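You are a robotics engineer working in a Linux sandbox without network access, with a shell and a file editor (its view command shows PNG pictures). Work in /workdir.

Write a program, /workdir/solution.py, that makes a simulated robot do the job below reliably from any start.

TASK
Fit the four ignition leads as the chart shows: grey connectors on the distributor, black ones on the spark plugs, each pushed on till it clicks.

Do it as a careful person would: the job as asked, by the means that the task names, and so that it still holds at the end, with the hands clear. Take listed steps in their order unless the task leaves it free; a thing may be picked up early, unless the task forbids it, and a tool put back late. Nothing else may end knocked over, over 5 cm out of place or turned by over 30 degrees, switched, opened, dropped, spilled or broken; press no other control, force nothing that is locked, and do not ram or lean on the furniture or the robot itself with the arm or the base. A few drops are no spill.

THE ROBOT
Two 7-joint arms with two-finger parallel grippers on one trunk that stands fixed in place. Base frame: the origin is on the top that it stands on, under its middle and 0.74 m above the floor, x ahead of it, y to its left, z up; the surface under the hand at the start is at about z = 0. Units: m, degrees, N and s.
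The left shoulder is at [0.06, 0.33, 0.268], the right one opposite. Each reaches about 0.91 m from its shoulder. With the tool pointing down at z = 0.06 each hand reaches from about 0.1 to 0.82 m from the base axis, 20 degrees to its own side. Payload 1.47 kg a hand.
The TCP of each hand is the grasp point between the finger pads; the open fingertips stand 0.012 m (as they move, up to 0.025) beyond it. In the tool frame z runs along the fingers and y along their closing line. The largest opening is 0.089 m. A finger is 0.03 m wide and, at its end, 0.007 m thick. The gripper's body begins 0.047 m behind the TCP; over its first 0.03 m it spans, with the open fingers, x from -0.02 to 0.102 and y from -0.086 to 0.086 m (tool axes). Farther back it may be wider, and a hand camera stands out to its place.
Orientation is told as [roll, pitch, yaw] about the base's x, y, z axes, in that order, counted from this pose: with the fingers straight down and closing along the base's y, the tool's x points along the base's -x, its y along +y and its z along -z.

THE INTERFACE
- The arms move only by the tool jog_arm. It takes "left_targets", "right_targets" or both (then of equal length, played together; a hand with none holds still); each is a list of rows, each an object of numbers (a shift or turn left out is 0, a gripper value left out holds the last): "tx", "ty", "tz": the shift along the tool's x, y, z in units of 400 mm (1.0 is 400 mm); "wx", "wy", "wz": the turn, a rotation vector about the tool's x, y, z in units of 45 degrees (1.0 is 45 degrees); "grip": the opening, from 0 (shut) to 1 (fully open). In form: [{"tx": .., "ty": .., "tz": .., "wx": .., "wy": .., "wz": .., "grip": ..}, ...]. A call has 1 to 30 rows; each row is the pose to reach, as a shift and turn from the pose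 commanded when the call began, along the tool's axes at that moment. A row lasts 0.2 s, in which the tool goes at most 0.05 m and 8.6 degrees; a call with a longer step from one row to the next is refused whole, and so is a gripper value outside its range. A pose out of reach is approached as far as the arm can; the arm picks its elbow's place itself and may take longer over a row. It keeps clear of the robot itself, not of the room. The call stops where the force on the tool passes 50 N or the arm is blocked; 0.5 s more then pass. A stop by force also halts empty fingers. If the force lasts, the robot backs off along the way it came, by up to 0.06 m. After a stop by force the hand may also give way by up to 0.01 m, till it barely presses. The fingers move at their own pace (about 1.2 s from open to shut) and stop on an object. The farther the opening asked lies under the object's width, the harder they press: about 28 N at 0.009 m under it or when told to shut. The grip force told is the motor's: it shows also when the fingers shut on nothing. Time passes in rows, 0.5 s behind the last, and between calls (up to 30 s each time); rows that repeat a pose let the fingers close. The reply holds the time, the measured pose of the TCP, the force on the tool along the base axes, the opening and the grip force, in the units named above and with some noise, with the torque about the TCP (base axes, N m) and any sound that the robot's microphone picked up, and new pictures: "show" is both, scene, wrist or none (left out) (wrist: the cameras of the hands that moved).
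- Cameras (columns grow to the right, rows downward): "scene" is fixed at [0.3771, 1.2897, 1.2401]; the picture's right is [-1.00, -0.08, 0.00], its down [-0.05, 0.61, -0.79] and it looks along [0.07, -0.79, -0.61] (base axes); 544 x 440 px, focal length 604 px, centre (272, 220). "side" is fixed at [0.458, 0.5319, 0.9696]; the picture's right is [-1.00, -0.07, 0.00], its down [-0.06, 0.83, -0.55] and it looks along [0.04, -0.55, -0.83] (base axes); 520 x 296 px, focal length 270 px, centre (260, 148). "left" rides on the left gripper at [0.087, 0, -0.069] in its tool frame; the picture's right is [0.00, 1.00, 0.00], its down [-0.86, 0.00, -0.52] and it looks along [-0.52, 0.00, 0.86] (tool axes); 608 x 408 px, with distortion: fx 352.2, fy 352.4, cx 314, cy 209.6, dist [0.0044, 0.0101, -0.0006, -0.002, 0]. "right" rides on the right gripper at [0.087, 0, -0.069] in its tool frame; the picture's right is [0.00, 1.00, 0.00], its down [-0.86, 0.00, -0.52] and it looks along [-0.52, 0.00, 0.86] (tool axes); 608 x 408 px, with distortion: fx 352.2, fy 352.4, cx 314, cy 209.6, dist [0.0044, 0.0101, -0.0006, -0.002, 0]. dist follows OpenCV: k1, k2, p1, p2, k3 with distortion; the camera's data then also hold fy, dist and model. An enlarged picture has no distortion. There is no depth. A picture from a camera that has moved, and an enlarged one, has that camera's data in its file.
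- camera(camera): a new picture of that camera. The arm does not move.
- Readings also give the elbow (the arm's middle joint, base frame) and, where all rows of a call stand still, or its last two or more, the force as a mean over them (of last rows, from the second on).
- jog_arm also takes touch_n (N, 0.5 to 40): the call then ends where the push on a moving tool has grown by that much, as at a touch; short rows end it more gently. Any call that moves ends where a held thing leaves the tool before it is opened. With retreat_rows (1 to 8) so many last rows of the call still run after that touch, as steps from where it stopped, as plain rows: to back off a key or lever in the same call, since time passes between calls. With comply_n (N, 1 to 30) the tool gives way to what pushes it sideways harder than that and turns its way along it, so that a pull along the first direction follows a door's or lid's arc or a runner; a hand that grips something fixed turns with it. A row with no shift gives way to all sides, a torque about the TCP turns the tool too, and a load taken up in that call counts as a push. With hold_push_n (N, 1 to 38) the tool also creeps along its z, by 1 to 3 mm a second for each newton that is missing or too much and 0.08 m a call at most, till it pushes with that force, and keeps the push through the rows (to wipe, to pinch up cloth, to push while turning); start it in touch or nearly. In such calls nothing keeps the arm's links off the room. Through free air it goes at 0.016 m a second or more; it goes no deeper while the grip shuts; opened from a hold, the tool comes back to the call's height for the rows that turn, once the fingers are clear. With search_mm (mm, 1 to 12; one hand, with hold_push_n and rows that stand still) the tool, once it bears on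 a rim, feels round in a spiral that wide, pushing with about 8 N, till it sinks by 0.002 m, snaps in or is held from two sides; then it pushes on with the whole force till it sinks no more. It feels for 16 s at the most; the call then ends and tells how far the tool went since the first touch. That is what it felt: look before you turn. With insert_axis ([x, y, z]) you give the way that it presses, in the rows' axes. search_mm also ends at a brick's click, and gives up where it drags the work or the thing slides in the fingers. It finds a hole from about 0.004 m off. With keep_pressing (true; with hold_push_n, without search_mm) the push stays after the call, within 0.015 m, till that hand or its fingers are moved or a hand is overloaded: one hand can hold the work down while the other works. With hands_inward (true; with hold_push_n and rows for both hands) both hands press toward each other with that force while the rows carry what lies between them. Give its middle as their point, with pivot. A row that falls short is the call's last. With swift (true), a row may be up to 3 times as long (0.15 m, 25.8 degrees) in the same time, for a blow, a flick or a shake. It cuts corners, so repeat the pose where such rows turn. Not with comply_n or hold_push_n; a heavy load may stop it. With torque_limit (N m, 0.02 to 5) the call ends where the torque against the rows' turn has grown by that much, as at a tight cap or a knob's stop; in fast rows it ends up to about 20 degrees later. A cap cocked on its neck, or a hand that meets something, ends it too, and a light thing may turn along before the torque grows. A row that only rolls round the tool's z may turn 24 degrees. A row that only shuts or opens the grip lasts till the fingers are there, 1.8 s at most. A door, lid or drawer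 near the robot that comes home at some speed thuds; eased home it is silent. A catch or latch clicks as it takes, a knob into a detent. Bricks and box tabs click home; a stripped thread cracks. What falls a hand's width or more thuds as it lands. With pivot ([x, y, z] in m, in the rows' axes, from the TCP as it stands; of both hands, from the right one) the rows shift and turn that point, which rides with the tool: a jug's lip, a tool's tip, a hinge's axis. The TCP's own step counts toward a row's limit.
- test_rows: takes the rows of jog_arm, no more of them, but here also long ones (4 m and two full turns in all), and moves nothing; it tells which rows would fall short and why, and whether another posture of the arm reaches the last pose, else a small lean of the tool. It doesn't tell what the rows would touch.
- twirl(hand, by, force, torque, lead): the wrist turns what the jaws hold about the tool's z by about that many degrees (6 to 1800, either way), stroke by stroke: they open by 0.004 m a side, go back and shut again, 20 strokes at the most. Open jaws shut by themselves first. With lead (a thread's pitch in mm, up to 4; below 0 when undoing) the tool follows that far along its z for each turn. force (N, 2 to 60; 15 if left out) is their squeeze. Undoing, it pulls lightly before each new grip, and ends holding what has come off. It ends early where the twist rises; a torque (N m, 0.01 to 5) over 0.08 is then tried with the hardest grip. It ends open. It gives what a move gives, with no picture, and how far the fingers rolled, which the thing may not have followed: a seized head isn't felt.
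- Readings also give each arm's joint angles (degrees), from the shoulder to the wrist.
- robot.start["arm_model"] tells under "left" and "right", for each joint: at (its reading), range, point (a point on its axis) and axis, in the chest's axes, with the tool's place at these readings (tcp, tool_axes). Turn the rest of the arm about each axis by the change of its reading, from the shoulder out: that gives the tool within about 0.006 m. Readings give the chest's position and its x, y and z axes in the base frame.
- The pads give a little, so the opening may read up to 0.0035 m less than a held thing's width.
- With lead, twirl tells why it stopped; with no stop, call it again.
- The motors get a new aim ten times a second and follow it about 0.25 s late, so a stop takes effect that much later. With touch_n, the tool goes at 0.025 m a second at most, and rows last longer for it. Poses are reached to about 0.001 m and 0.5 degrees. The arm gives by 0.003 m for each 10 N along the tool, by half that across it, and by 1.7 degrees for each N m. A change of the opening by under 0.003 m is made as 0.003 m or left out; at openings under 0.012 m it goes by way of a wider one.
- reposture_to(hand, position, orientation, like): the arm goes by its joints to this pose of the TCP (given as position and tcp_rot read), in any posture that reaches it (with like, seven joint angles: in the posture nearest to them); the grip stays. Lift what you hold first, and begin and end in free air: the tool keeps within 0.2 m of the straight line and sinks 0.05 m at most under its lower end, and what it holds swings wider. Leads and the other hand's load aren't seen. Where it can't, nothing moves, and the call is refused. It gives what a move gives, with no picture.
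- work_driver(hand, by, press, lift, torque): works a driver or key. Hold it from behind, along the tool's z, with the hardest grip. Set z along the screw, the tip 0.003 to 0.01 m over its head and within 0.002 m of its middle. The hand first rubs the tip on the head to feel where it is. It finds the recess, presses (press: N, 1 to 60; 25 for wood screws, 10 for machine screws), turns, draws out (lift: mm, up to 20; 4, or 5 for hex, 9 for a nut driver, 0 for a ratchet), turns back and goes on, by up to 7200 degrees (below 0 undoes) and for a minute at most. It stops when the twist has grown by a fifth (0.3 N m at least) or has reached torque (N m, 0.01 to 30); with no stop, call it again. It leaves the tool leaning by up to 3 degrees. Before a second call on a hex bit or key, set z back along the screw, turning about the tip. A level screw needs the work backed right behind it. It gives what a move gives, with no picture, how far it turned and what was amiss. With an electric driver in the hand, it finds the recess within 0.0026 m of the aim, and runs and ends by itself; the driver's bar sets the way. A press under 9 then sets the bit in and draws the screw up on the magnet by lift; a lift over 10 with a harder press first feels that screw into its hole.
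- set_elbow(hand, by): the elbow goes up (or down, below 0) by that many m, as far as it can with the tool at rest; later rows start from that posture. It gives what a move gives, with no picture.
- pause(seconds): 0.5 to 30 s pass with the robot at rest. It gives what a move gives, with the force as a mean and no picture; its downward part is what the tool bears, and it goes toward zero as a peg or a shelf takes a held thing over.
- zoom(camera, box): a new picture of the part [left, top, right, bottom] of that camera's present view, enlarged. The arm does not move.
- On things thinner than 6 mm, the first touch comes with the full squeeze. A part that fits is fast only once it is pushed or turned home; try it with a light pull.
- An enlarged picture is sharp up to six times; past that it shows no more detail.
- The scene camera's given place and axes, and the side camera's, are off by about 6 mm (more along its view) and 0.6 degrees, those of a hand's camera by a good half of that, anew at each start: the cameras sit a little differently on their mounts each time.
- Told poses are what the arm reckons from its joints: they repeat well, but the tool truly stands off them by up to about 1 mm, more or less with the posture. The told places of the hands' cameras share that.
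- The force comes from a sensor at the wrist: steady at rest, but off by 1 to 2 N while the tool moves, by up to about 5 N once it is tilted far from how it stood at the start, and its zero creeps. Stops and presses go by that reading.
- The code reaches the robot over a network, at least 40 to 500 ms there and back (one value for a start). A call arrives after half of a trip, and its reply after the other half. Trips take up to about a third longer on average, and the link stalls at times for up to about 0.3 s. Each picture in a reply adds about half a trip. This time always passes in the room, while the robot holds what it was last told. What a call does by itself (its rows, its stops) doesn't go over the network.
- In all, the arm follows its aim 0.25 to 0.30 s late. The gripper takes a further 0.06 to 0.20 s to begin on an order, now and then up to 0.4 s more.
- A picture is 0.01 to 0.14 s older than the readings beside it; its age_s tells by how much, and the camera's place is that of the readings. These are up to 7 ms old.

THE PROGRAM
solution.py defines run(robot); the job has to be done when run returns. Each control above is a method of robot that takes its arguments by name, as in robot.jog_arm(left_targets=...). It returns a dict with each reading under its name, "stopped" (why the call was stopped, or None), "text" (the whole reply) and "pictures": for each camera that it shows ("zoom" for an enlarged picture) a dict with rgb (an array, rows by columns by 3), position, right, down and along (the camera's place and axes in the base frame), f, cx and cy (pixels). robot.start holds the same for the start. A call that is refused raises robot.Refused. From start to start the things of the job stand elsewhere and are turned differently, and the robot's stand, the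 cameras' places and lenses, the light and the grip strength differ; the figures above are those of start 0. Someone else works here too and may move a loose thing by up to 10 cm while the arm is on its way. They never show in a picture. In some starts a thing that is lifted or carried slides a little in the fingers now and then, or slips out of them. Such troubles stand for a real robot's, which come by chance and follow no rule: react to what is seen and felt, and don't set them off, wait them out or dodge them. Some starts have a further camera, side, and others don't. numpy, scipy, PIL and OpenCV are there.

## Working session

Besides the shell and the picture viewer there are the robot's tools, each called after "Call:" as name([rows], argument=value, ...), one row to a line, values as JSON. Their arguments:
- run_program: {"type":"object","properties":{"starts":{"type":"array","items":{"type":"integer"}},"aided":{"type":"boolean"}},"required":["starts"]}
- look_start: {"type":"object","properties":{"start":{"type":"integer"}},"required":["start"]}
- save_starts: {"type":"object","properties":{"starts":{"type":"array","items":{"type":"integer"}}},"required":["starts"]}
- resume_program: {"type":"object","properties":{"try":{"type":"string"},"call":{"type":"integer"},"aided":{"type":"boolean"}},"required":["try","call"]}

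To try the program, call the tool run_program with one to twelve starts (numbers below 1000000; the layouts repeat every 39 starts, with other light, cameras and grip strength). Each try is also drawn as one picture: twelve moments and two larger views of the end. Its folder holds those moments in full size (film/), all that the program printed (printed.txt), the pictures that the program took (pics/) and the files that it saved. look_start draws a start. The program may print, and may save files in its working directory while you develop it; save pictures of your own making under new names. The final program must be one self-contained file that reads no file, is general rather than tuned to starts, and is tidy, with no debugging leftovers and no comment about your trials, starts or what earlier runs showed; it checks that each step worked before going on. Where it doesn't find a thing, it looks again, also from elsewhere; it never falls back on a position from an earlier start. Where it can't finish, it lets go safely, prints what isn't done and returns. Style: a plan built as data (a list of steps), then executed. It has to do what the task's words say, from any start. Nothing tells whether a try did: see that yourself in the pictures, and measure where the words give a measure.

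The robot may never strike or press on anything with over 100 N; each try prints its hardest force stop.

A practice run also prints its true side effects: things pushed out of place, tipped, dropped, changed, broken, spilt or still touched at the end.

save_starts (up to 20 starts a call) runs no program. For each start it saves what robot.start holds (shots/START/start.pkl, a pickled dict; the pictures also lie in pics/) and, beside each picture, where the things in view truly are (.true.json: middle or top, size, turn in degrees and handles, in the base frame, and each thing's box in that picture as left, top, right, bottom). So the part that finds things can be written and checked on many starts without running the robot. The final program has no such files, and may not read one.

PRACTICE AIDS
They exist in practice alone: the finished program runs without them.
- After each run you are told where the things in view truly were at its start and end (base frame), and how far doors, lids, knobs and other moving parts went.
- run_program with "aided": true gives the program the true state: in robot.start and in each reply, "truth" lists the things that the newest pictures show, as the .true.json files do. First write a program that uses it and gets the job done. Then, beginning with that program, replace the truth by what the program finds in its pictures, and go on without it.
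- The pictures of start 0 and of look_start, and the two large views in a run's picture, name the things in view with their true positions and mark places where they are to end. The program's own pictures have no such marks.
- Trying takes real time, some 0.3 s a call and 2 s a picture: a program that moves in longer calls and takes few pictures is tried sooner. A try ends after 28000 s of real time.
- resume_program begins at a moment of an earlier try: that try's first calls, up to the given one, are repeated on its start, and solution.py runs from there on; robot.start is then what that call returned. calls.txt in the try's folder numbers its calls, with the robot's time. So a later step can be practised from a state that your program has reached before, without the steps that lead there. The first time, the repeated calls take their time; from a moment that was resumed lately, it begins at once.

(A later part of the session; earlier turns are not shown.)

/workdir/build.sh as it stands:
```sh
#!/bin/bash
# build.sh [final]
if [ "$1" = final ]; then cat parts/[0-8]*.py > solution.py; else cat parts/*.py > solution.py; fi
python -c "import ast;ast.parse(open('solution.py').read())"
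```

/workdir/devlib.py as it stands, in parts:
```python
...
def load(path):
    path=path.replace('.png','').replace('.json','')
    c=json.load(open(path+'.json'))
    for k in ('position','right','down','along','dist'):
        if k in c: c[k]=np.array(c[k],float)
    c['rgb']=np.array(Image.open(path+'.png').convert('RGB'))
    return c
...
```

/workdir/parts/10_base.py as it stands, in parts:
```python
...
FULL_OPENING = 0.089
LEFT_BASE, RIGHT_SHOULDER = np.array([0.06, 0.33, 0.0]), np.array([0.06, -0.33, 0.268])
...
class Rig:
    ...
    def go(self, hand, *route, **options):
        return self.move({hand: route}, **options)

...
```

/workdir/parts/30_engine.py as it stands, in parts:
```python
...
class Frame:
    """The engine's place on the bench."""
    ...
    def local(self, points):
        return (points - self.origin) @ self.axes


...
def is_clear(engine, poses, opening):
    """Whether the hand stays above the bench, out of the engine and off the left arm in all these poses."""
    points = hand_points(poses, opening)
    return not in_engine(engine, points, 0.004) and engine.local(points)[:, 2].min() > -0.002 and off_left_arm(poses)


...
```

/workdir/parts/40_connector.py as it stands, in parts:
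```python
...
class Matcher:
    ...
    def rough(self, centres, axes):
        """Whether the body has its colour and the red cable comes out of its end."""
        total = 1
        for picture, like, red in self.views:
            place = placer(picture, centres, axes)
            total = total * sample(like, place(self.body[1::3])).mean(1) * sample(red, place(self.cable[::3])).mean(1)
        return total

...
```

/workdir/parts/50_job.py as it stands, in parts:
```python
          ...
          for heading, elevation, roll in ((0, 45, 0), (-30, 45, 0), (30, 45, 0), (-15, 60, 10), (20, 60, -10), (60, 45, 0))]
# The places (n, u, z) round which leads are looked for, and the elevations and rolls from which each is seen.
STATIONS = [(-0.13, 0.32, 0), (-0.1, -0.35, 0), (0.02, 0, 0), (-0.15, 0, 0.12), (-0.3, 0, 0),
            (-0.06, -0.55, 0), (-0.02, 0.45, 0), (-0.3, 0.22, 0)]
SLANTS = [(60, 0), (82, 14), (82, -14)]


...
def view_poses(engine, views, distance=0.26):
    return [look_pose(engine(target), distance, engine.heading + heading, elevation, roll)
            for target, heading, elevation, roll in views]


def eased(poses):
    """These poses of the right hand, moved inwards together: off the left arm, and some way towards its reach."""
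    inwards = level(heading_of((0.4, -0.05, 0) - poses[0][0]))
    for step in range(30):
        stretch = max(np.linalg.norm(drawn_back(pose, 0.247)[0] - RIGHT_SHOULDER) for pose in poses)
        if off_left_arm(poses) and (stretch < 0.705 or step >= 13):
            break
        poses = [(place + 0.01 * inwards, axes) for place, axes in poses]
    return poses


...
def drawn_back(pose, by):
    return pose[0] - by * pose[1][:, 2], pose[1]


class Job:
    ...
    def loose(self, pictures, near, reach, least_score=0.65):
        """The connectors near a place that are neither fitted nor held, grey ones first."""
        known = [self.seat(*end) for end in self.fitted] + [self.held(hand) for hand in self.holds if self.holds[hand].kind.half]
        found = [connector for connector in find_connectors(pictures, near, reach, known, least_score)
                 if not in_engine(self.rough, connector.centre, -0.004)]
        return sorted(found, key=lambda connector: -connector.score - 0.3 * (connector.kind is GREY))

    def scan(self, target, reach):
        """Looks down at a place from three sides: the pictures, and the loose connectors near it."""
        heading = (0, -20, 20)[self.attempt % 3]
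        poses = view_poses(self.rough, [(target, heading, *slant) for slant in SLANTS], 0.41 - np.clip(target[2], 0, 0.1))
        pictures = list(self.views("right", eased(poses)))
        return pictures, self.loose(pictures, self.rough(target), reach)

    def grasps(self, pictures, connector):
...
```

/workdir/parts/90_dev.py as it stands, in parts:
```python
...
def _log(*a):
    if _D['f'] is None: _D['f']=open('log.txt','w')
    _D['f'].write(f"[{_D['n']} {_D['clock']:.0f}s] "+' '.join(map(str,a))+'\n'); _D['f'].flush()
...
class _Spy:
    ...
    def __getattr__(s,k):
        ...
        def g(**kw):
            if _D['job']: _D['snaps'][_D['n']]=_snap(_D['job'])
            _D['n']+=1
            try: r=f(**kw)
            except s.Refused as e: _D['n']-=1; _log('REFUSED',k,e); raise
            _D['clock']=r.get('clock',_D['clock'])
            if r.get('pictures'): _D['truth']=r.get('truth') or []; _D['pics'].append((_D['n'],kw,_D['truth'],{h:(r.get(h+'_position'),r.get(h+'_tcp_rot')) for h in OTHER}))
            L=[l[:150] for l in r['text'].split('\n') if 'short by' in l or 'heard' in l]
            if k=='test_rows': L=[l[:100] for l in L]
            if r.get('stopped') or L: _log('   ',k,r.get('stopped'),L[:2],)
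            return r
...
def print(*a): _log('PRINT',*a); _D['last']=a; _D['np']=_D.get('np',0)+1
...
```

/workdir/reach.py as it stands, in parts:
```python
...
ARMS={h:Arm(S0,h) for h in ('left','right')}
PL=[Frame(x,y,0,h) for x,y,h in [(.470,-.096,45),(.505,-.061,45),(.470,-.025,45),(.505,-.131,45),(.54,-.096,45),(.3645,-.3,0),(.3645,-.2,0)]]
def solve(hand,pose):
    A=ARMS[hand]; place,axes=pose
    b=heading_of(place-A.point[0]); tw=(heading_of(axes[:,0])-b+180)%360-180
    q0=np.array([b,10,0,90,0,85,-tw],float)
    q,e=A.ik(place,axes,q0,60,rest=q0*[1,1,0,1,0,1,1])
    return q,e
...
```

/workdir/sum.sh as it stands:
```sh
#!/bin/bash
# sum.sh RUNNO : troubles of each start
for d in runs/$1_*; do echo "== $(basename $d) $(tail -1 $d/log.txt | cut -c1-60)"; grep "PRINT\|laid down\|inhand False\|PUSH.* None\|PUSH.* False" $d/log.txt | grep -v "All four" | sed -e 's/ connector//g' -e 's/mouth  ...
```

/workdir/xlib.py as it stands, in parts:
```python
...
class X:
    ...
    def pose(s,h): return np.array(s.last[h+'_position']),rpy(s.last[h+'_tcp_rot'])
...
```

```bash
cd /workdir && cat res.py; sed -n 420,442p runs/035_start188/calls.txt | cut -c1-250; cat reach.py | head -50
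```

```text
import sys,pickle,glob,base64,os
run,n,script=sys.argv[1],int(sys.argv[2]),sys.argv[3]
D=pickle.load(open(f'runs/{run}/dev.pkl','rb'))
S=dict(n=n,optics=D['optics'],engines=D['engines'],snap=D.get('snaps',{}).get(n),arm=D.get('arm') or pickle.load(open('shots/0/start.pkl','rb'))['arm_model'])
src=''.join(open(f).read() for f in sorted(glob.glob('parts/*.py')))+open(script).read()+f'''
_entry=run
def _run(robot):
    import base64
    exp(_restore(robot.r,_pickle.loads(base64.b64decode({base64.b64encode(pickle.dumps(S))!r}))))
'''
open('solution.py','w').write(src); compile(src,'s','exec')
420 813.1 s jog_arm
421 814.6 s reposture_to
422 815.7 s jog_arm
423 815.8 s camera
424 817.4 s jog_arm
425 817.7 s camera
426 819.6 s jog_arm
427 819.8 s camera
428 829.4 s reposture_to
429 830.5 s jog_arm
430 830.7 s camera
431 832.7 s jog_arm
432 832.8 s camera
433 835.0 s jog_arm
434 835.1 s camera
435 843.7 s jog_arm
436 846.0 s reposture_to
437 847.1 s jog_arm
438 847.2 s camera
439 849.2 s jog_arm
440 849.4 s camera
441 851.4 s jog_arm
442 851.5 s camera
from dev import *
from kin import Arm
S0=pickle.load(open('shots/0/start.pkl','rb'))
ARMS={h:Arm(S0,h) for h in ('left','right')}
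PL=[Frame(x,y,0,h) for x,y,h in [(.470,-.096,45),(.505,-.061,45),(.470,-.025,45),(.505,-.131,45),(.54,-.096,45),(.3645,-.3,0),(.3645,-.2,0)]]
def solve(hand,pose):
    A=ARMS[hand]; place,axes=pose
    b=heading_of(place-A.point[0]); tw=(heading_of(axes[:,0])-b+180)%360-180
    q0=np.array([b,10,0,90,0,85,-tw],float)
    q,e=A.ik(place,axes,q0,60,rest=q0*[1,1,0,1,0,1,1])
    return q,e
HOLD={'grey':Connector(GREY,np.array([-.0035,0,.02]),np.array([np.cos(np.radians(20)),0,-np.sin(np.radians(20))]),1),
      'black':Connector(BLACK,np.array([-.003,0,.0093]),np.array([np.cos(np.radians(8)),0,-np.sin(np.radians(8))]),1),
      'cable':Connector(CABLE,np.array([0,0,.022]),np.array([1.,0,0]),1)}
def carry(kind,centre,axis,roll=0):
    hold=HOLD[kind]; axes=tool_axes(axis,roll)@tool_axes(hold.axis,side=-UP).T
    return centre-axes@hold.centre,axes
def row(name,hand,f):
    out=[]
    for E in PL:
        q,e=solve(hand,f(E)); out.append(f"{q[3]:4.0f}/{q[6]:<4.0f}" if e<1e-3 else f" X{e*1000:<3.0f}    ")
    print(f"{name:34s}",' '.join(out))
if __name__=='__main__':
    for h in SURVEYS:
        for t,he,el,ro in SURVEYS[h]: row(f'survey {h} {he}',h,lambda E:look_pose(E(t),.26,E.heading+he,el,ro))
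    for (n,u),el,ro in OVERVIEWS: row(f'over {n} {u}','right',lambda E:look_pose(E(n,u,0),.42,E.heading,el,ro))
    row('home r','right',lambda E:(E(-.05,-.25,.33),tool_axes(E.n)))
    for n,u,z,he,p in [(-0.1,-0.3,0.3,None,30),(-0.15,-0.24,0.43,None,40),(-0.17,0.15,0.44,20,40),(-0.05,0.28,0.43,10,30)]:
        row(f'present {n} {u}','right',lambda E:carry('grey',E(n,u,z),pitched(E.heading if he is None else he,p)))
    for h,side,z,k in(('right',80,.22,'grey'),('right',80,.22,'cable'),('left',-100,.25,'black')):
        row('hang '+h,h,lambda E:carry(k,E(.01,.3,z)-.076*level(-10)-.05*level(side)+.183*UP,pitched(-10,20)))
    for h,side,z in(('left',80,.22),('right',-100,.25)):
        for sw in(25,-25,0): row(f'see {h} {sw}',h,lambda E:drawn_back((E(.01,.3,z),tool_axes(pitched(side+sw+180,70),0,10,level(side+sw))),.14))
    row('front r1','right',lambda E:carry('grey',E(-.01,.13,.33),pitched(E.heading-15,10),15))
    row('front r2','right',lambda E:carry('grey',E(.04,.05,.27),E.n,10))
    row('front l','left',lambda E:carry('black',E(.04,.23,.27),E.n,-20))
    for k,ro in((4,0),(3,0),(2,12),(1,0)):
        _,u,z=TOWERS[k]
        row(f'tower {k} top','right',lambda E:carry('grey',E(.045,u,.25),E.n,ro))
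        row(f'tower {k}','right',lambda E:carry('grey',E(.045,u,z),E.n,ro))
        row(f'  left','left',lambda E:carry('black',E(.04,u+.18,.27),E.n,-20))
        row(f'  left','left',lambda E:carry('black',E(.06,u+.18,.22),E.n,-20))
    for k,ro in((4,0),(3,0),(2,-15),(1,-30)):
        _,u,z=PLUGS[k]
        row(f'plug {k} top','left',lambda E:carry('black',E(.04,u,.23),E.n,ro))
        row(f'plug {k}','left',lambda E:carry('black',E(.015,u,z),E.n,ro))
        row(f'plug {k} in','left',lambda E:carry('black',E(-.04,u,z),E.n,ro))
```

```bash
cd /workdir && cat > r1.py <<'EOF'
def exp(j):
    poses = eased(view_poses(j.rough, [((-0.15,0,0.12), 0, *slant) for slant in SLANTS], 0.31))
    _log(poses[0][0], poses[1][0], poses[2][0])
    _log(j.rig.reply['right_joint angles'], j.rig.reply['right_elbow'])
    j.rig.go('right', poses[1], settle=2)
    _log(j.rig.reply['text'])
    for c in j.robot.start['pictures'] if 0 else ('scene','side'):
        try: j.robot.camera(camera=c)
        except Exception as e: _log(e)
EOF
python res.py 035_start188 423 r1.py
```

```text
(no output)
```

Call:
resume_program(try="035_start188", call=423, aided=true)

```text
start 188: the program ran to its end; ended at 818 s after 3 calls; force stops 0; side effects: ignition chart is still touched; picture: runs/036_start188/film.png
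truly, at the start (base frame, m): red ignition lead middle [0.461, -0.553, 0.005]; short grey connector middle [0.365, -0.595, 0.01], turned 98.0 degrees; long black connector middle [0.347, -0.541, 0.009], turned 98.0 degrees; red ignition lead middle [0.346, -0.451, 0.005]; short grey connector middle [0.246, -0.484, 0.01], turned 93.0 degrees; long black connector middle [0.234, -0.428, 0.009], turned 93.0 degrees; red ignition lead middle [0.296, 0.038, 0.005]; short grey connector middle [0.19, 0.043, 0.01], turned 73.0 degrees; long black connector middle [0.201, 0.098, 0.009], turned 73.0 degrees; red ignition lead middle [0.216, 0.178, 0.005]; short grey connector middle [0.111, 0.178, 0.01], turned 74.0 degrees; long black connector middle [0.117, 0.235, 0.009], turned 75.0 degrees; wiring chart middle [-0.038, -0.629, 0.133], turned 93.0 degrees
truly, at the end (base frame, m): red ignition lead middle [0.452, -0.155, 0.118]; short grey connector middle [0.371, -0.172, 0.075], turned 90.0 degrees; long black connector middle [0.328, -0.16, 0.15], turned 90.0 degrees; red ignition lead middle [0.452, -0.227, 0.122]; short grey connector middle [0.372, -0.228, 0.075], turned 91.0 degrees; long black connector middle [0.328, -0.24, 0.15], turned 90.0 degrees; red ignition lead middle [0.296, 0.038, 0.005]; short grey connector middle [0.19, 0.043, 0.01], turned 73.0 degrees; long black connector middle [0.201, 0.098, 0.009], turned 73.0 degrees; red ignition lead middle [0.449, -0.13, 0.097]; short grey connector middle [0.372, -0.2, 0.048], turned 90.0 degrees; long black connector middle [0.328, -0.08, 0.149], turned 88.0 degrees
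None -1
```

```bash
cd /workdir && cat runs/036_start188/log.txt | cut -c1-600; ls runs/036_start188 runs/036_start188/pics | tail -20
```

```text
[423 0s] [ 0.284 -0.2    0.317] [ 0.205 -0.251  0.323] [ 0.205 -0.149  0.323]
[423 0s] [28.8, -44.4, 1.2, 139.1, 0.4, 84.6, 29.6] [-0.087, -0.4099, 0.5138]
[424 817s]     jog_arm stopped in row 5 (right hand): the arm was blocked (upper arm on something outside); the commanded pose is now the measured one []
[424 817s] clock: 817.4
left_position: [-0.4314, 0.6745, 0.3499]
left_tcp_rot: [-0.1, -0.1, -35.2]
left_wrist_force: [-0.6, 1.1, -1.3]
left_wrist_torque: [-0.17, -0.07, 0.02]
left_gripper_width: 0.0276
left_grip_force: 0.0
left_joint angles: [-127.3, 31.3, -30.0, 57.5, 15.0, 94.7, -7.5]
left_elbow: [-0.077, 0.4661, 0.4951]
right_position: [0.2306, -0.2339, 0.3201]
right_tcp_rot: [-9.8, 15.4, 176.7]
right_wrist_force: [0.2, 1.0, -0.2]
right_wrist_torque: [-0.15, 0.02, -0.01]
right_gripper_width: 0.0888
right_grip_force: 0.0
right_joint angles: [28.0, -76.8, 0.4, 155.2, 0.9, 83.4, 30.2]
right_elbow: [-0.1809, -0.4581, 0.3861]
right joints allow a turn about the tool's z of: [200.0, -320.0]
the right upper arm leant on something, up to 28 N
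chest position: [-0.0, -0.0, 0.268]
chest axes: [[1.0, 0.0, -0.0001], [0.0, 1.0, -0.0002], [0.0001, 0.0002, 1.0]]
stops so far: 1
stopped in row 5 (right hand): the arm was blocked (upper arm on something outside); the commanded pose is now the measured one
runs/036_start188:
calls.txt
dev.pkl
film
film.png
log.txt
pics
printed.txt
solution.py

runs/036_start188/pics:
473_right.json
473_right.png
475_scene.json
475_scene.png
476_side.json
476_side.png
```

View /workdir/runs/036_start188/film.png

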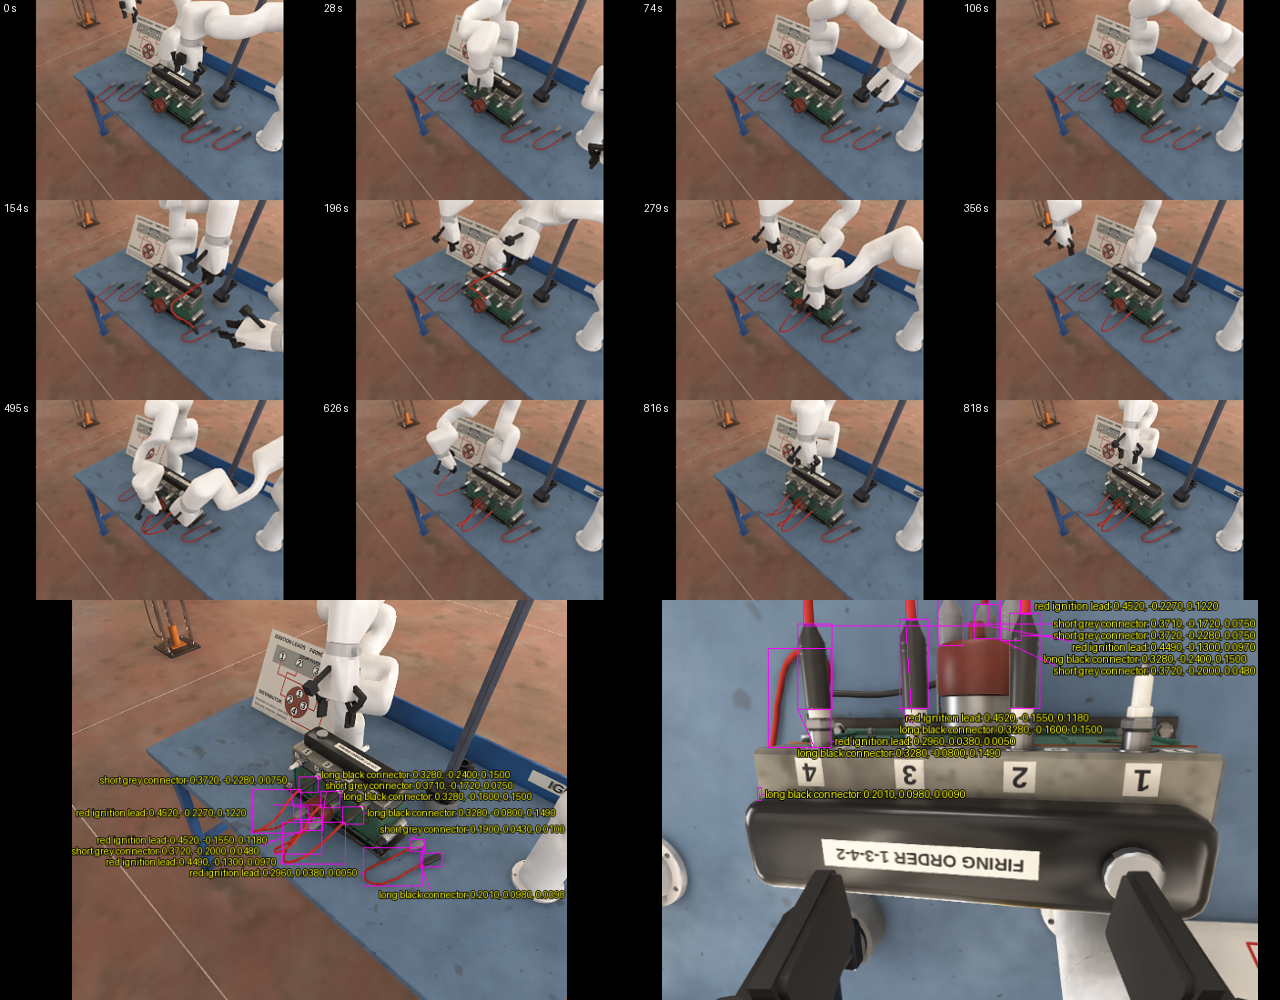

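```bash
cd /workdir; python - <<'EOF'
import json,glob
E=json.load(open('engines.json'))
for s in range(39):
    seen={}
    for f in glob.glob(f'shots/{s}/pics/*.true.json')+glob.glob(f'shots/{s}/*.true.json'):
        T=json.load(open(f))
        T=T if isinstance(T,list) else T.get('things',T)
        for t in T:
            if 'chart' in t['name']: seen=t
    print(s,{k:v for k,v in seen.items() if k not in('box','name')})
EOF
cat kin.py
```

```text
0 {}
1 {}
2 {'centre': [0.498, -0.59, 0.133], 'size': [0.42, 0.193, 0.265], 'yaw': 139.0, 'tilt': 0, 'foot_top_z': [0.0, 0.265]}
3 {}
4 {'centre': [0.052, -0.753, 0.133], 'size': [0.42, 0.193, 0.265], 'yaw': 98.0, 'tilt': 0, 'foot_top_z': [0.0, 0.265]}
5 {}
6 {}
7 {}
8 {}
9 {}
10 {'centre': [0.41, -0.561, 0.133], 'size': [0.42, 0.193, 0.265], 'yaw': 144.0, 'tilt': 0, 'foot_top_z': [0.0, 0.265]}
11 {'centre': [0.426, -0.589, 0.133], 'size': [0.42, 0.193, 0.265], 'yaw': 155.0, 'tilt': 0, 'foot_top_z': [0.0, 0.265]}
12 {'centre': [0.492, -0.641, 0.133], 'size': [0.42, 0.193, 0.265], 'yaw': 131.0, 'tilt': 0, 'foot_top_z': [0.0, 0.265]}
13 {}
14 {'centre': [0.469, -0.488, 0.133], 'size': [0.42, 0.193, 0.265], 'yaw': 142.0, 'tilt': 0, 'foot_top_z': [0.0, 0.265]}
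15 {}
16 {'centre': [0.468, -0.551, 0.133], 'size': [0.42, 0.193, 0.265], 'yaw': 148.0, 'tilt': 0, 'foot_top_z': [0.0, 0.265]}
17 {'centre': [0.454, -0.549, 0.133], 'size': [0.42, 0.193, 0.265], 'yaw': 136.0, 'tilt': 0, 'foot_top_z': [0.0, 0.265]}
18 {}
19 {'centre': [0.477, -0.479, 0.133], 'size': [0.42, 0.193, 0.265], 'yaw': 144.0, 'tilt': 0, 'foot_top_z': [0.0, 0.265]}
20 {}
21 {}
22 {}
23 {}
24 {'centre': [0.62, -0.65, 0.133], 'size': [0.42, 0.193, 0.265], 'yaw': 135.0, 'tilt': 0, 'foot_top_z': [0.0, 0.265]}
25 {}
26 {'centre': [0.453, -0.597, 0.133], 'size': [0.42, 0.193, 0.265], 'yaw': 131.0, 'tilt': 0, 'foot_top_z': [0.0, 0.265]}
27 {}
28 {}
29 {'centre': [0.437, -0.622, 0.133], 'size': [0.42, 0.193, 0.265], 'yaw': 150.0, 'tilt': 0, 'foot_top_z': [0.0, 0.265]}
30 {}
31 {}
32 {}
33 {'centre': [-0.055, -0.711, 0.133], 'size': [0.42, 0.193, 0.265], 'yaw': 102.0, 'tilt': 0, 'foot_top_z': [0.0, 0.265]}
34 {'centre': [0.532, -0.635, 0.133], 'size': [0.42, 0.193, 0.265], 'yaw': 155.0, 'tilt': 0, 'foot_top_z': [0.0, 0.265]}
35 {'centre': [0.53, -0.619, 0.133], 'size': [0.42, 0.193, 0.265], 'yaw': 132.0, 'tilt': 0, 'foot_top_z': [0.0, 0.265]}
36 {'centre': [0.445, -0.614, 0.133], 'size': [0.42, 0.193, 0.265], 'yaw': 140.0, 'tilt': 0, 'foot_top_z': [0.0, 0.265]}
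37 {}
38 {}
import numpy as np
from scipy.spatial.transform import Rotation as Rot
class Arm:
    def __init__(s,start,h):
        m=start['arm_model'][h]; c=np.array(start['chest position'])
        s.at=np.array(m['at']); s.range=np.array(m['range']); s.point=np.array(m['point'])+c
        s.axis=np.array(m['axis']); s.axis/=np.linalg.norm(s.axis,axis=1)[:,None]
        s.tcp=np.array(m['tcp'])+c; s.R=np.array(m['tool_axes']).T
    def fk(s,q):
        R=np.eye(3); t=np.zeros(3); P=[]; A=[]
        Rs=Rot.from_rotvec(s.axis*np.radians(np.array(q)-s.at)[:,None]).as_matrix()
        for i in range(7):
            P.append(R@s.point[i]+t); A.append(R@s.axis[i])
            t=t+R@(s.point[i]-Rs[i]@s.point[i]); R=R@Rs[i]
        return R@s.tcp+t,R@s.R,np.array(P),np.array(A)
    def ik(s,p,R,q,iters=40,rest=None):
        q=np.array(q,float)
        for k in range(iters):
            p1,R1,P,A=s.fk(q)
            e=np.r_[p-p1,0.3*Rot.from_matrix(R@R1.T).as_rotvec()]
            if np.linalg.norm(e)<3e-4 and (rest is None or k>8): break
            J=np.vstack([np.cross(A,p1-P).T,0.3*A.T])
            Ji=J.T@np.linalg.inv(J@J.T+2e-4*np.eye(6))
            dq=Ji@e
            if rest is not None and k<iters-8: dq+=(np.eye(7)-Ji@J)@(0.3*np.radians(rest-q)*np.array([0,0,1,0,0.3,0,0]))
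            dq*=min(1,0.4/np.abs(dq).max())
            q=np.clip(q+np.degrees(dq),s.range[:,0]+3,s.range[:,1]-3); q[3]=max(q[3],18)
        return q,np.linalg.norm(e)
```

```bash
cd /workdir && cat > t34.py <<'EOF'
from reach2 import *
import json,glob,os
EJ=json.load(open('engines.json'))
def truth(s):
    out={}
    for f in glob.glob(f'shots/{s}/pics/*.true.json')+glob.glob(f'shots/{s}/*.true.json'):
        T=json.load(open(f)); T=T if isinstance(T,list) else T.get('things',T)
        for t in T: out[(t['name'],tuple(t['centre']))]=t
    return list(out.values())
runs={}
for f in sorted(glob.glob('runs/*/dev.pkl')):
    s=int(f.split('start')[1].split('/')[0])%39
    try: D=pickle.load(open(f,'rb'))
    except Exception: continue
    if D.get('engines',{}).get('right'): 
        runs.setdefault(s,dict(T={}))['E']=Frame(*D['engines']['right'])
        for p in D['pics'][:14]:
            for t in p[2]:
                if p[0]<45: runs[s]['T'][(t['name'],tuple(np.round(t['centre'],2)))]=t
        for p in D['pics']:
            for t in p[2]:
                if 'chart' in t['name']: runs[s]['T']['chart']=t
for s in range(39):
    if s not in runs: print(s,'no run'); continue
    E=runs[s]['E']; T=list(runs[s]['T'].values())+truth(s)
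    ch=[t for t in T if 'chart' in t['name']]
    cs=sorted({tuple(np.round(E.local(np.array(t['centre']))[:2],2).tolist()) for t in T if 'connector' in t['name'] and t['centre'][2]<0.02})
    neg=[c for c in cs if c[1]<0]
    print(s,np.round(E.origin[:2],2),round(E.heading),'chart',ch and (np.round(E.local(np.array(ch[0]['centre']))[:2],2),round(ch[0]['yaw']-E.heading-90)),'neg',neg[:3],'| pos',[c for c in cs if c[1]>0][:2])
EOF
python t34.py
```

```text
0.2976726725784548 0.35120274771134696
0 [ 0.5  -0.06] 45 chart (array([-0.35, -0.41]), 6) neg [(-0.17, -0.43), (-0.17, -0.37), (-0.03, -0.18)] | pos [(-0.25, 0.28), (-0.21, 0.23)]
1 [ 0.47 -0.1 ] 45 chart (array([-0.41, -0.4 ]), 7) neg [(-0.19, -0.3), (-0.18, -0.35), (-0.1, -0.24)] | pos [(-0.26, 0.26), (-0.25, 0.32)]
2 [ 0.47 -0.02] 45 chart (array([-0.38, -0.42]), 4) neg [(-0.17, -0.34), (-0.14, -0.39), (-0.12, -0.26)] | pos [(-0.17, 0.39), (-0.17, 0.44)]
3 [ 0.51 -0.06] 45 chart (array([-0.33, -0.42]), 11) neg [(-0.1, -0.38), (-0.09, -0.44), (-0.02, -0.27)] | pos [(-0.18, 0.43), (-0.16, 0.38)]
4 [ 0.36 -0.3 ] 0 chart (array([-0.31, -0.45]), 8) neg [(-0.14, -0.26), (-0.13, -0.31), (-0.11, -0.37)] | pos [(-0.2, 0.38), (-0.18, 0.43)]
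5 [ 0.47 -0.09] 45 chart (array([-0.43, -0.34]), 4) neg [(-0.14, -0.36), (-0.13, -0.41), (-0.1, -0.25)] | pos [(-0.21, 0.31), (-0.18, 0.27)]
6 [ 0.36 -0.3 ] 0 chart (array([-0.45, -0.4 ]), 4) neg [(-0.09, -0.45), (-0.09, -0.4), (-0.02, -0.26)] | pos [(-0.12, 0.33), (-0.11, 0.27)]
7 [ 0.47 -0.09] 45 chart (array([-0.41, -0.37]), -3) neg [(-0.14, -0.26), (-0.12, -0.31), (-0.11, -0.37)] | pos [(-0.17, 0.44), (-0.15, 0.29)]
8 [ 0.47 -0.1 ] 45 chart (array([-0.38, -0.4 ]), -16) neg [(-0.14, -0.46), (-0.14, -0.4), (-0.1, -0.31)] | pos [(-0.28, 0.29), (-0.25, 0.24)]
9 [ 0.47 -0.03] 45 chart (array([-0.4 , -0.32]), 19) neg [(-0.15, -0.39), (-0.14, -0.45), (-0.09, -0.26)] | pos [(-0.19, 0.26), (-0.18, 0.31)]
10 [ 0.47 -0.03] 45 chart (array([-0.42, -0.33]), 9) neg [(-0.09, -0.4), (-0.07, -0.23), (-0.06, -0.25)] | pos [(-0.19, 0.31), (-0.17, 0.37)]
11 [ 0.47 -0.1 ] 45 chart (array([-0.38, -0.32]), 20) neg [(-0.17, -0.32), (-0.14, -0.27), (-0.08, -0.42)] | pos [(-0.04, 0.47), (-0.03, 0.3)]
12 [ 0.47 -0.1 ] 45 chart (array([-0.37, -0.4 ]), -4) neg [(-0.05, -0.4), (-0.04, -0.24), (-0.02, -0.35)] | pos [(-0.07, 0.25), (-0.05, 0.31)]
13 [ 0.51 -0.13] 45 chart (array([-0.34, -0.44]), 8) neg [(-0.12, -0.38), (-0.08, -0.42), (-0.02, -0.26)] | pos [(-0.14, 0.44), (-0.13, 0.31)]
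14 [ 0.47 -0.02] 45 chart (array([-0.33, -0.33]), 7) neg [(-0.14, -0.45), (-0.12, -0.4), (-0.04, -0.27)] | pos [(-0.2, 0.4), (-0.19, 0.35)]
15 [ 0.47 -0.03] 45 chart (array([-0.29, -0.46]), -4) neg [(-0.06, -0.43), (-0.04, -0.38), (-0.01, -0.19)] | pos [(-0.21, 0.4), (-0.2, 0.34)]
16 [ 0.47 -0.02] 45 chart (array([-0.37, -0.37]), 13) neg [(-0.17, -0.45), (-0.15, -0.39), (-0.05, -0.27)] | pos [(-0.19, 0.28), (-0.18, 0.23)]
17 [ 0.51 -0.06] 45 chart (array([-0.38, -0.31]), 1) neg [(-0.13, -0.41), (-0.11, -0.36), (-0.11, -0.23)] | pos [(-0.2, 0.34), (-0.17, 0.29)]
18 [ 0.51 -0.13] 45 chart (array([-0.47, -0.32]), 5) neg [(-0.26, -0.32), (-0.25, -0.27), (-0.03, -0.21)] | pos [(-0.22, 0.3), (-0.2, 0.25)]
19 [ 0.47 -0.02] 45 chart (array([-0.32, -0.33]), 9) neg [(-0.06, -0.35), (-0.03, -0.4), (-0.0, -0.13)] | pos [(-0.15, 0.37), (-0.13, 0.42)]
20 [ 0.54 -0.1 ] 45 chart (array([-0.46, -0.32]), -11) neg [(-0.06, -0.23), (-0.04, -0.36), (-0.03, -0.41)] | pos [(-0.26, 0.35), (-0.25, 0.3)]
21 [ 0.51 -0.06] 45 chart (array([-0.36, -0.38]), 16) neg [(-0.15, -0.38), (-0.12, -0.43), (-0.02, -0.21)] | pos [(-0.04, 0.35), (-0.03, 0.29)]
22 [ 0.47 -0.03] 45 chart (array([-0.3 , -0.43]), -4) neg [(-0.09, -0.39), (-0.07, -0.44), (-0.01, -0.28)] | pos [(-0.09, 0.35), (-0.08, 0.4)]
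23 [ 0.47 -0.1 ] 45 chart (array([-0.4 , -0.41]), -5) neg [(-0.03, -0.33), (-0.03, -0.27), (-0.01, -0.14)] | pos [(-0.1, 0.42), (-0.09, 0.48)]
24 [ 0.51 -0.13] 45 chart (array([-0.28, -0.45]), 0) neg [(-0.12, -0.24), (-0.1, -0.3), (-0.09, -0.4)] | pos [(-0.2, 0.33), (-0.18, 0.28)]
25 [ 0.47 -0.1 ] 45 chart (array([-0.4, -0.4]), -8) neg [(-0.05, -0.38), (-0.04, -0.44), (-0.02, -0.16)] | pos [(-0.24, 0.3), (-0.22, 0.24)]
26 [ 0.54 -0.1 ] 45 chart (array([-0.42, -0.29]), -4) neg [(-0.24, -0.27), (-0.23, -0.33), (-0.15, -0.26)] | pos [(-0.24, 0.32), (-0.23, 0.3)]
27 [ 0.5  -0.13] 45 chart (array([-0.38, -0.45]), 12) neg [(-0.09, -0.37), (-0.06, -0.41), (-0.04, -0.2)] | pos [(-0.25, 0.29), (-0.22, 0.25)]
28 [ 0.54 -0.1 ] 45 chart (array([-0.34, -0.42]), 11) neg [(-0.15, -0.35), (-0.13, -0.41), (-0.02, -0.15)] | pos [(-0.18, 0.38), (-0.17, 0.44)]
29 [ 0.51 -0.06] 45 chart (array([-0.45, -0.35]), 15) neg [(-0.06, -0.23), (-0.03, -0.33), (-0.03, -0.28)] | pos [(-0.21, 0.44), (-0.19, 0.39)]
30 [ 0.5  -0.06] 45 chart (array([-0.38, -0.31]), -7) neg [(-0.08, -0.25), (-0.07, -0.36), (-0.05, -0.3)] | pos [(-0.24, 0.26), (-0.22, 0.31)]
31 [ 0.54 -0.09] 45 chart (array([-0.41, -0.34]), 10) neg [(-0.05, -0.35), (-0.01, -0.42), (0.04, -0.29)] | pos [(-0.16, 0.44), (-0.14, 0.39)]
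32 [ 0.36 -0.2 ] 0 chart (array([-0.4 , -0.43]), 4) neg [(-0.13, -0.23), (-0.12, -0.28), (-0.02, -0.34)] | pos [(-0.25, 0.38), (-0.25, 0.44)]
33 [ 0.36 -0.3 ] 0 chart (array([-0.42, -0.41]), 12) neg [(-0.18, -0.31), (-0.16, -0.25), (-0.01, -0.41)] | pos [(-0.24, 0.36), (-0.24, 0.42)]
34 [ 0.51 -0.06] 45 chart (array([-0.39, -0.42]), 20) neg [(-0.12, -0.27), (-0.09, -0.32), (-0.08, -0.41)] | pos [(-0.23, 0.34), (-0.22, 0.28)]
35 [ 0.54 -0.1 ] 45 chart (array([-0.38, -0.36]), -3) neg [(-0.16, -0.39), (-0.15, -0.44), (-0.09, -0.3)] | pos [(-0.24, 0.38), (-0.22, 0.33)]
36 [ 0.47 -0.1 ] 45 chart (array([-0.38, -0.35]), 5) neg [(-0.2, -0.35), (-0.2, -0.32), (-0.14, -0.38)] | pos [(-0.17, 0.31), (-0.16, 0.28)]
37 [ 0.47 -0.1 ] 45 chart (array([-0.39, -0.37]), -7) neg [(-0.14, -0.44), (-0.14, -0.38), (-0.02, -0.23)] | pos [(-0.15, 0.27), (-0.14, 0.4)]
38 [ 0.47 -0.03] 45 chart (array([-0.35, -0.36]), 10) neg [(-0.16, -0.24), (-0.14, -0.29), (-0.04, -0.33)] | pos [(-0.17, 0.31), (-0.14, 0.26)]
```

```bash
cd /workdir && python - <<'EOF'
import re
p='parts/50_job.py'; s=open(p).read()
s=s.replace('''# The places (n, u, z) round which leads are looked for, and the elevations and rolls from which each is seen.
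''','''# The places (n, u, z) round which leads are looked for.
''')
s=s.replace('''SLANTS = [(60, 0), (82, 14), (82, -14)]
''','')
s=s.replace('''def eased(poses):''','''def to_wrist(pose):
    """The way from the right shoulder to the wrist of a hand in this pose."""
    return drawn_back(pose, 0.247)[0] - RIGHT_SHOULDER


def eased(poses):''')
s=s.replace('''        stretch = max(np.linalg.norm(drawn_back(pose, 0.247)[0] - RIGHT_SHOULDER) for pose in poses)
''','''        stretch = max(np.linalg.norm(to_wrist(pose)) for pose in poses)
''')
s=s.replace('''        heading = (0, -20, 20)[self.attempt % 3]
        poses = view_poses(self.rough, [(target, heading, *slant) for slant in SLANTS], 0.41 - np.clip(target[2], 0, 0.1))
        pictures = list(self.views("right", eased(poses)))
        return pictures, self.loose(pictures, self.rough(target), reach)
''','''        heading, distance = (0, -20, 20)[self.attempt % 3], 0.41 - np.clip(target[2], 0, 0.1)
        for steep in (82, 75, 68, 60):
            views = [(target, heading, elevation, roll) for elevation, roll in ((60, 0), (steep, 14), (steep, -14))]
            poses = eased(view_poses(self.rough, views, distance))
            if min(np.linalg.norm(to_wrist(pose)[:2]) for pose in poses) > 0.18:  # nearer, the elbow swings far back
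                pictures = list(self.views("right", poses))
                return pictures, self.loose(pictures, self.rough(target), reach)
        return [], []
''')
open(p,'w').write(s)
p='parts/90_dev.py'; s=open(p).read()
s=s.replace("""if 'short by' in l or 'heard' in l]""","""if 'short by' in l or 'heard' in l or 'leant' in l]
            e=r.get('right_elbow')
            if e and e[0]<-0.05 and e[1]<-0.33 and e[2]<0.47: _log('ELBOW',k,e,r['right_position'])""")
s=s.replace("L[:2],)","L[:3],)")
open(p,'w').write(s)
EOF
./build.sh; cat > t33.py <<'EOF'
from reach2 import *
A=ARMS['right']
for E in PL:
    out=[]
    for t in STATIONS+[(-.13,-.23,0),(-.12,-.28,0),(-.18,-.31,0),(-.25,-.27,0),(-.2,-.2,0),(-.25,.25,0),(.01,-.18,0)]:
        ks=[]
        for h in (0,-20,20):
            for steep in (82,75,68,60):
                Q=eased(view_poses(E,[(t,h,*s) for s in ((60,0),(steep,14),(steep,-14))],.41-np.clip(t[2],0,.1)))
                if min(np.linalg.norm(to_wrist(p)[:2]) for p in Q)>.18: 
                    ks.append(f"{steep}/{min(solve('right',p)[0][1] for p in Q):.0f}"); 
                    if not is_clear(E,Q,FULL_OPENING): out.append(f'NOTCLEAR{t}{h}')
                    break
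            else: ks.append('X')
        if any(k[:2]!='82' for k in ks): out.append(f"{t[:2]}:{ks}".replace(' ','').replace("'",''))
    print(E.origin[:2],E.heading,' '.join(out))
EOF
python t33.py
```

```text
0.2976726725784548 0.35120274771134696
[ 0.47  -0.096] 45 (-0.3,0):[68/-60,68/-49,60/-53] (-0.3,0.22):[68/-59,60/-52,68/-50] (-0.25,0.25):[68/-48,68/-59,75/-53]
[ 0.505 -0.061] 45 (-0.3,0):[68/-48,75/-53,68/-59] (-0.3,0.22):[75/-63,68/-58,75/-52] (-0.25,0.25):[75/-51,75/-62,82/-55]
[ 0.47  -0.025] 45 (-0.3,0):[75/-62,82/-65,68/-57] (-0.3,0.22):[75/-64,68/-59,75/-52] (-0.25,0.25):[75/-50,75/-59,82/-55]
[ 0.505 -0.131] 45 (-0.3,0):[68/-59,75/-64,60/-54] (-0.3,0.22):[68/-56,60/-47,75/-64] (-0.25,0.25):[75/-62,68/-57,82/-65]
[ 0.54  -0.096] 45 (-0.3,0):[75/-62,75/-51,68/-58] (-0.3,0.22):[75/-60,68/-54,75/-57] (-0.25,0.25):[75/-50,75/-61,82/-58]
[ 0.364 -0.3  ] 0 (-0.15,0):[60/-52,60/-57,60/-52] (-0.3,0):[X,X,X] (-0.3,0.22):[X,82/-59,60/-51] (-0.13,-0.23):[68/-52,75/-57,60/-48] (-0.12,-0.28):[75/-58,75/-49,68/-56] (-0.18,-0.31):[68/-53,75/-56,82/-63] (-0.25,-0.27):[60/-58,68/-61,X] (-0.2,-0.2):[60/-53,68/-60,X] (-0.25,0.25):[60/-52,82/-59,68/-54]
[ 0.364 -0.2  ] 0 (-0.1,-0.35):[75/-58,75/-48,68/-55] (-0.15,0):[60/-53,X,68/-59] (-0.3,0):[X,X,X] (-0.13,-0.23):[68/-55,75/-60,60/-48] (-0.12,-0.28):[68/-52,75/-57,60/-47] (-0.18,-0.31):[60/-48,68/-54,60/-62] (-0.25,-0.27):[X,60/-55,X] (-0.2,-0.2):[60/-52,68/-61,60/-61]
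```

Call:
run_program(starts=[227,238,240,267], aided=true)

```text
start 227: the program ran to its end; ended at 1288 s after 636 calls; force stops 0; side effects: none; picture: runs/037_start227/film.png
truly, at the start (base frame, m): red ignition lead middle [0.461, -0.553, 0.005]; short grey connector middle [0.366, -0.595, 0.01], turned 98.0 degrees; long black connector middle [0.348, -0.541, 0.009], turned 98.0 degrees; red ignition lead middle [0.346, -0.45, 0.005]; short grey connector middle [0.247, -0.484, 0.01], turned 93.0 degrees; long black connector middle [0.234, -0.428, 0.009], turned 93.0 degrees; red ignition lead middle [0.296, 0.038, 0.005]; long black connector middle [0.201, 0.098, 0.009], turned 73.0 degrees; red ignition lead middle [0.216, 0.178, 0.005]; short grey connector middle [0.111, 0.178, 0.01], turned 74.0 degrees; long black connector middle [0.117, 0.235, 0.009], turned 75.0 degrees; wiring chart middle [-0.037, -0.629, 0.133], turned 93.0 degrees
truly, at the end (base frame, m): red ignition lead middle [0.452, -0.155, 0.119]; short grey connector middle [0.372, -0.172, 0.075], turned 90.0 degrees; long black connector middle [0.328, -0.16, 0.15], turned 90.0 degrees; red ignition lead middle [0.445, -0.26, 0.117]; short grey connector middle [0.371, -0.228, 0.075], turned 89.0 degrees; long black connector middle [0.328, -0.24, 0.15], turned 90.0 degrees; red ignition lead middle [0.442, -0.271, 0.132]; short grey connector middle [0.372, -0.2, 0.103], turned 87.0 degrees; long black connector middle [0.328, -0.32, 0.151], turned 91.0 degrees; red ignition lead middle [0.448, -0.129, 0.098]; short grey connector middle [0.371, -0.2, 0.048], turned 90.0 degrees; long black connector middle [0.328, -0.08, 0.15], turned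 90.0 degrees
('All four leads are fitted.',) 0

start 238: the program ran to its end; ended at 1044 s after 587 calls; force stops 0; side effects: none; picture: runs/037_start238/film.png
truly, at the start (base frame, m): red ignition lead middle [0.37, -0.681, 0.005]; short grey connector middle [0.273, -0.72, 0.01], turned 96.0 degrees; long black connector middle [0.258, -0.666, 0.009], turned 96.0 degrees; red ignition lead middle [0.337, -0.591, 0.005]; short grey connector middle [0.235, -0.613, 0.01], turned 86.0 degrees; long black connector middle [0.228, -0.557, 0.009], turned 87.0 degrees; red ignition lead middle [0.448, -0.019, 0.005]; short grey connector middle [0.346, -0.04, 0.01], turned 86.0 degrees; long black connector middle [0.339, 0.016, 0.009], turned 86.0 degrees; red ignition lead middle [0.267, 0.067, 0.005]; short grey connector middle [0.159, 0.079, 0.01], turned 58.0 degrees; long black connector middle [0.18, 0.132, 0.009], turned 58.0 degrees; wiring chart middle [0.053, -0.753, 0.133], turned 98.0 degrees
truly, at the end (base frame, m): red ignition lead middle [0.448, -0.347, 0.124]; short grey connector middle [0.372, -0.328, 0.075], turned 89.0 degrees; long black connector middle [0.328, -0.34, 0.15], turned 90.0 degrees; red ignition lead middle [0.447, -0.369, 0.134]; short grey connector middle [0.372, -0.3, 0.104], turned 88.0 degrees; long black connector middle [0.329, -0.42, 0.151], turned 91.0 degrees; red ignition lead middle [0.449, -0.228, 0.097]; short grey connector middle [0.372, -0.3, 0.048], turned 91.0 degrees; long black connector middle [0.328, -0.18, 0.15], turned 90.0 degrees; red ignition lead middle [0.448, -0.241, 0.121]; short grey connector middle [0.371, -0.272, 0.075], turned 90.0 degrees; long black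 connector middle [0.328, -0.26, 0.15], turned 90.0 degrees; wiring chart middle [0.053, -0.753, 0.133], turned 98.0 degrees
('All four leads are fitted.',) 2

start 240: the program ran to its end; ended at 1177 s after 562 calls; force stops 0; side effects: none; picture: runs/037_start240/film.png
truly, at the start (base frame, m): red ignition lead middle [0.38, -0.726, 0.005]; short grey connector middle [0.279, -0.753, 0.01], turned 89.0 degrees; long black connector middle [0.27, -0.697, 0.009], turned 89.0 degrees; red ignition lead middle [0.454, -0.545, 0.005]; short grey connector middle [0.371, -0.608, 0.01], turned 111.0 degrees; long black connector middle [0.341, -0.559, 0.009], turned 111.0 degrees; red ignition lead middle [0.351, 0.004, 0.005]; short grey connector middle [0.251, -0.026, 0.01], turned 91.0 degrees; long black connector middle [0.24, 0.029, 0.009], turned 91.0 degrees; red ignition lead middle [0.425, 0.126, 0.005]; short grey connector middle [0.322, 0.105, 0.01], turned 86.0 degrees; long black connector middle [0.316, 0.162, 0.009], turned 86.0 degrees; wiring chart middle [-0.081, -0.702, 0.133], turned 94.0 degrees
truly, at the end (base frame, m): red ignition lead middle [0.449, -0.345, 0.124]; short grey connector middle [0.371, -0.328, 0.075], turned 89.0 degrees; long black connector middle [0.329, -0.34, 0.15], turned 90.0 degrees; red ignition lead middle [0.446, -0.367, 0.132]; short grey connector middle [0.372, -0.3, 0.104], turned 89.0 degrees; long black connector middle [0.328, -0.42, 0.15], turned 90.0 degrees; red ignition lead middle [0.451, -0.256, 0.116]; short grey connector middle [0.371, -0.272, 0.075], turned 89.0 degrees; long black connector middle [0.328, -0.26, 0.15], turned 90.0 degrees; red ignition lead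 middle [0.449, -0.228, 0.097]; short grey connector middle [0.372, -0.3, 0.048], turned 91.0 degrees; long black connector middle [0.328, -0.18, 0.15], turned 89.0 degrees
('All four leads are fitted.',) 0

start 267: the program ran to its end; ended at 1005 s after 556 calls; force stops 0; side effects: none; picture: runs/037_start267/film.png
truly, at the start (base frame, m): red ignition lead middle [0.46, -0.683, 0.005]; short grey connector middle [0.359, -0.709, 0.01], turned 88.0 degrees; long black connector middle [0.35, -0.653, 0.009], turned 89.0 degrees; red ignition lead middle [0.293, -0.611, 0.005]; short grey connector middle [0.184, -0.607, 0.01], turned 57.0 degrees; long black connector middle [0.206, -0.555, 0.009], turned 57.0 degrees; red ignition lead middle [0.462, -0.042, 0.005]; short grey connector middle [0.358, -0.037, 0.01], turned 72.0 degrees; long black connector middle [0.366, 0.019, 0.009], turned 72.0 degrees; red ignition lead middle [0.232, 0.069, 0.005]; short grey connector middle [0.128, 0.058, 0.01], turned 81.0 degrees; long black connector middle [0.127, 0.115, 0.009], turned 81.0 degrees; wiring chart middle [-0.055, -0.711, 0.133], turned 102.0 degrees
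truly, at the end (base frame, m): red ignition lead middle [0.447, -0.347, 0.128]; short grey connector middle [0.371, -0.328, 0.075], turned 89.0 degrees; long black connector middle [0.328, -0.34, 0.15], turned 90.0 degrees; red ignition lead middle [0.445, -0.367, 0.136]; short grey connector middle [0.371, -0.3, 0.103], turned 89.0 degrees; long black connector middle [0.328, -0.42, 0.151], turned 91.0 degrees; red ignition lead middle [0.452, -0.255, 0.119]; short grey connector middle [0.371, -0.272, 0.075], turned 90.0 degrees; long black connector middle [0.328, -0.26, 0.15], turned 91.0 degrees; red ignition lead middle [0.448, -0.229, 0.097]; short grey connector middle [0.371, -0.3, 0.048], turned 91.0 degrees; long black connector middle [0.328, -0.18, 0.15], turned 90.0 degrees
('All four leads are fitted.',) 0
```

```bash
cd /workdir; ./sum.sh 037; grep -n "blocked\|outside\|leant\|ELBOW" runs/037_*/log.txt | cut -c1-230
```

```text
== 037_start227 [636 1288s] PRINT All four leads are fitted.
[498 1044s] inhand False left hold [-2.782 -0.    17.129] pitch 1.3 w 0.015 black 0.15 at [0.06 0.18 0.22] err 1.9mm 0.5deg 
[512 1072s] inhand False left hold [-2.712  0.    17.2  ] pitch 1.3 w 0.015 black 0.51 at [0.03  0.279 0.3  ] err 2.1mm 0.3deg 
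[591 1218s] PUSH left 1 -25 False 9.7:4,-2,-0 10.6:6,-2,0 14.2:5,-1,1 .. 21.7:19,-2,-1 21.8:20,1,0 22.0:21,0,0 22.3:23,1,0 22.8:26
== 037_start238 [587 1044s] PRINT All four leads are fitted.
[183 349s] PRINT grey on tower 3: the black slipped out of the left hand
[217 407s] inhand False right hold [-1.736 -0.    22.7  ] pitch 5.1 w 0.0201 grey 0.86 at [0.034 0.029 0.076] err 2.2mm 2.2deg 
[219 414s] PRINT grey on tower 3: the grey has shifted in the fingers
[221 417s] inhand False right hold [-1.73  -0.    22.706] pitch 3.8 w 0.0205 grey 0.79 at [-0.01  0.12  0.32] err 2.2mm 4.2deg 
[406 740s] PUSH left 2 -22 False 9.4:5,-3,0 12.9:4,-1,0 12.9:7,-1,-0 .. 20.7:18,1,1 20.9:20,-3,-1 21.1:21,2,1 21.3:24,0,0 21.4:25,
[540 976s] PUSH left 1 -25 False 12.7:5,1,1 13.7:7,-3,-0 17.5:6,2,1 .. 20.9:19,2,0 21.2:21,0,-0 21.6:24,-2,-0 21.7:24,3,1 21.9:26,
== 037_start240 [562 1177s] PRINT All four leads are fitted.
[198 436s] inhand False right hold [ 0.24  -0.    19.853] pitch -0.3 w 0.0057 cable 0.80 at [-0.01  0.12  0.32]
[337 734s] inhand False right hold [-1.745  0.    23.086] pitch 3.6 w 0.0179 grey 0.65 at [-0.009  0.12   0.319] err 0.3mm 3.2deg 
[406 862s] PUSH left 2 -22 False 12.9:4,-1,-2 13.5:6,-0,-0 14.3:8,-1,-1 .. 21.4:19,-2,-0 21.5:19,1,0 21.7:21,0,0 21.8:22,3,1 22.4:
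== 037_start267 [556 1004s] PRINT All four leads are fitted.
[239 430s] PUSH left 3 -15 False 12.5:5,-2,-0 13.6:7,-1,0 13.9:10,-2,-1 .. 21.5:21,1,0 21.6:23,-0,0 22.1:24,1,1 22.4:27,-2,-1 22.6
[378 692s] PUSH left 2 -22 False 9.5:5,-2,0 13.1:4,-1,1 13.1:6,-0,1 .. 21.2:19,0,-1 21.5:20,1,-0 22.0:23,-1,-1 22.1:23,2,0 22.3:25
[512 939s] PUSH left 1 -27 False 11.6:4,-2,1 12.3:6,-1,1 13.8:7,-1,0 .. 20.9:18,-2,-1 21.0:19,1,0 21.4:22,0,-0 21.5:24,-0,0 21.8:2
runs/037_start240/log.txt:4:[46 95s] ELBOW jog_arm [-0.1039, -0.482, 0.464] [0.2535, -0.0986, 0.2997]
runs/037_start240/log.txt:27:[157 329s] ELBOW jog_arm [-0.103, -0.4821, 0.4649] [0.2539, -0.0977, 0.2997]
```

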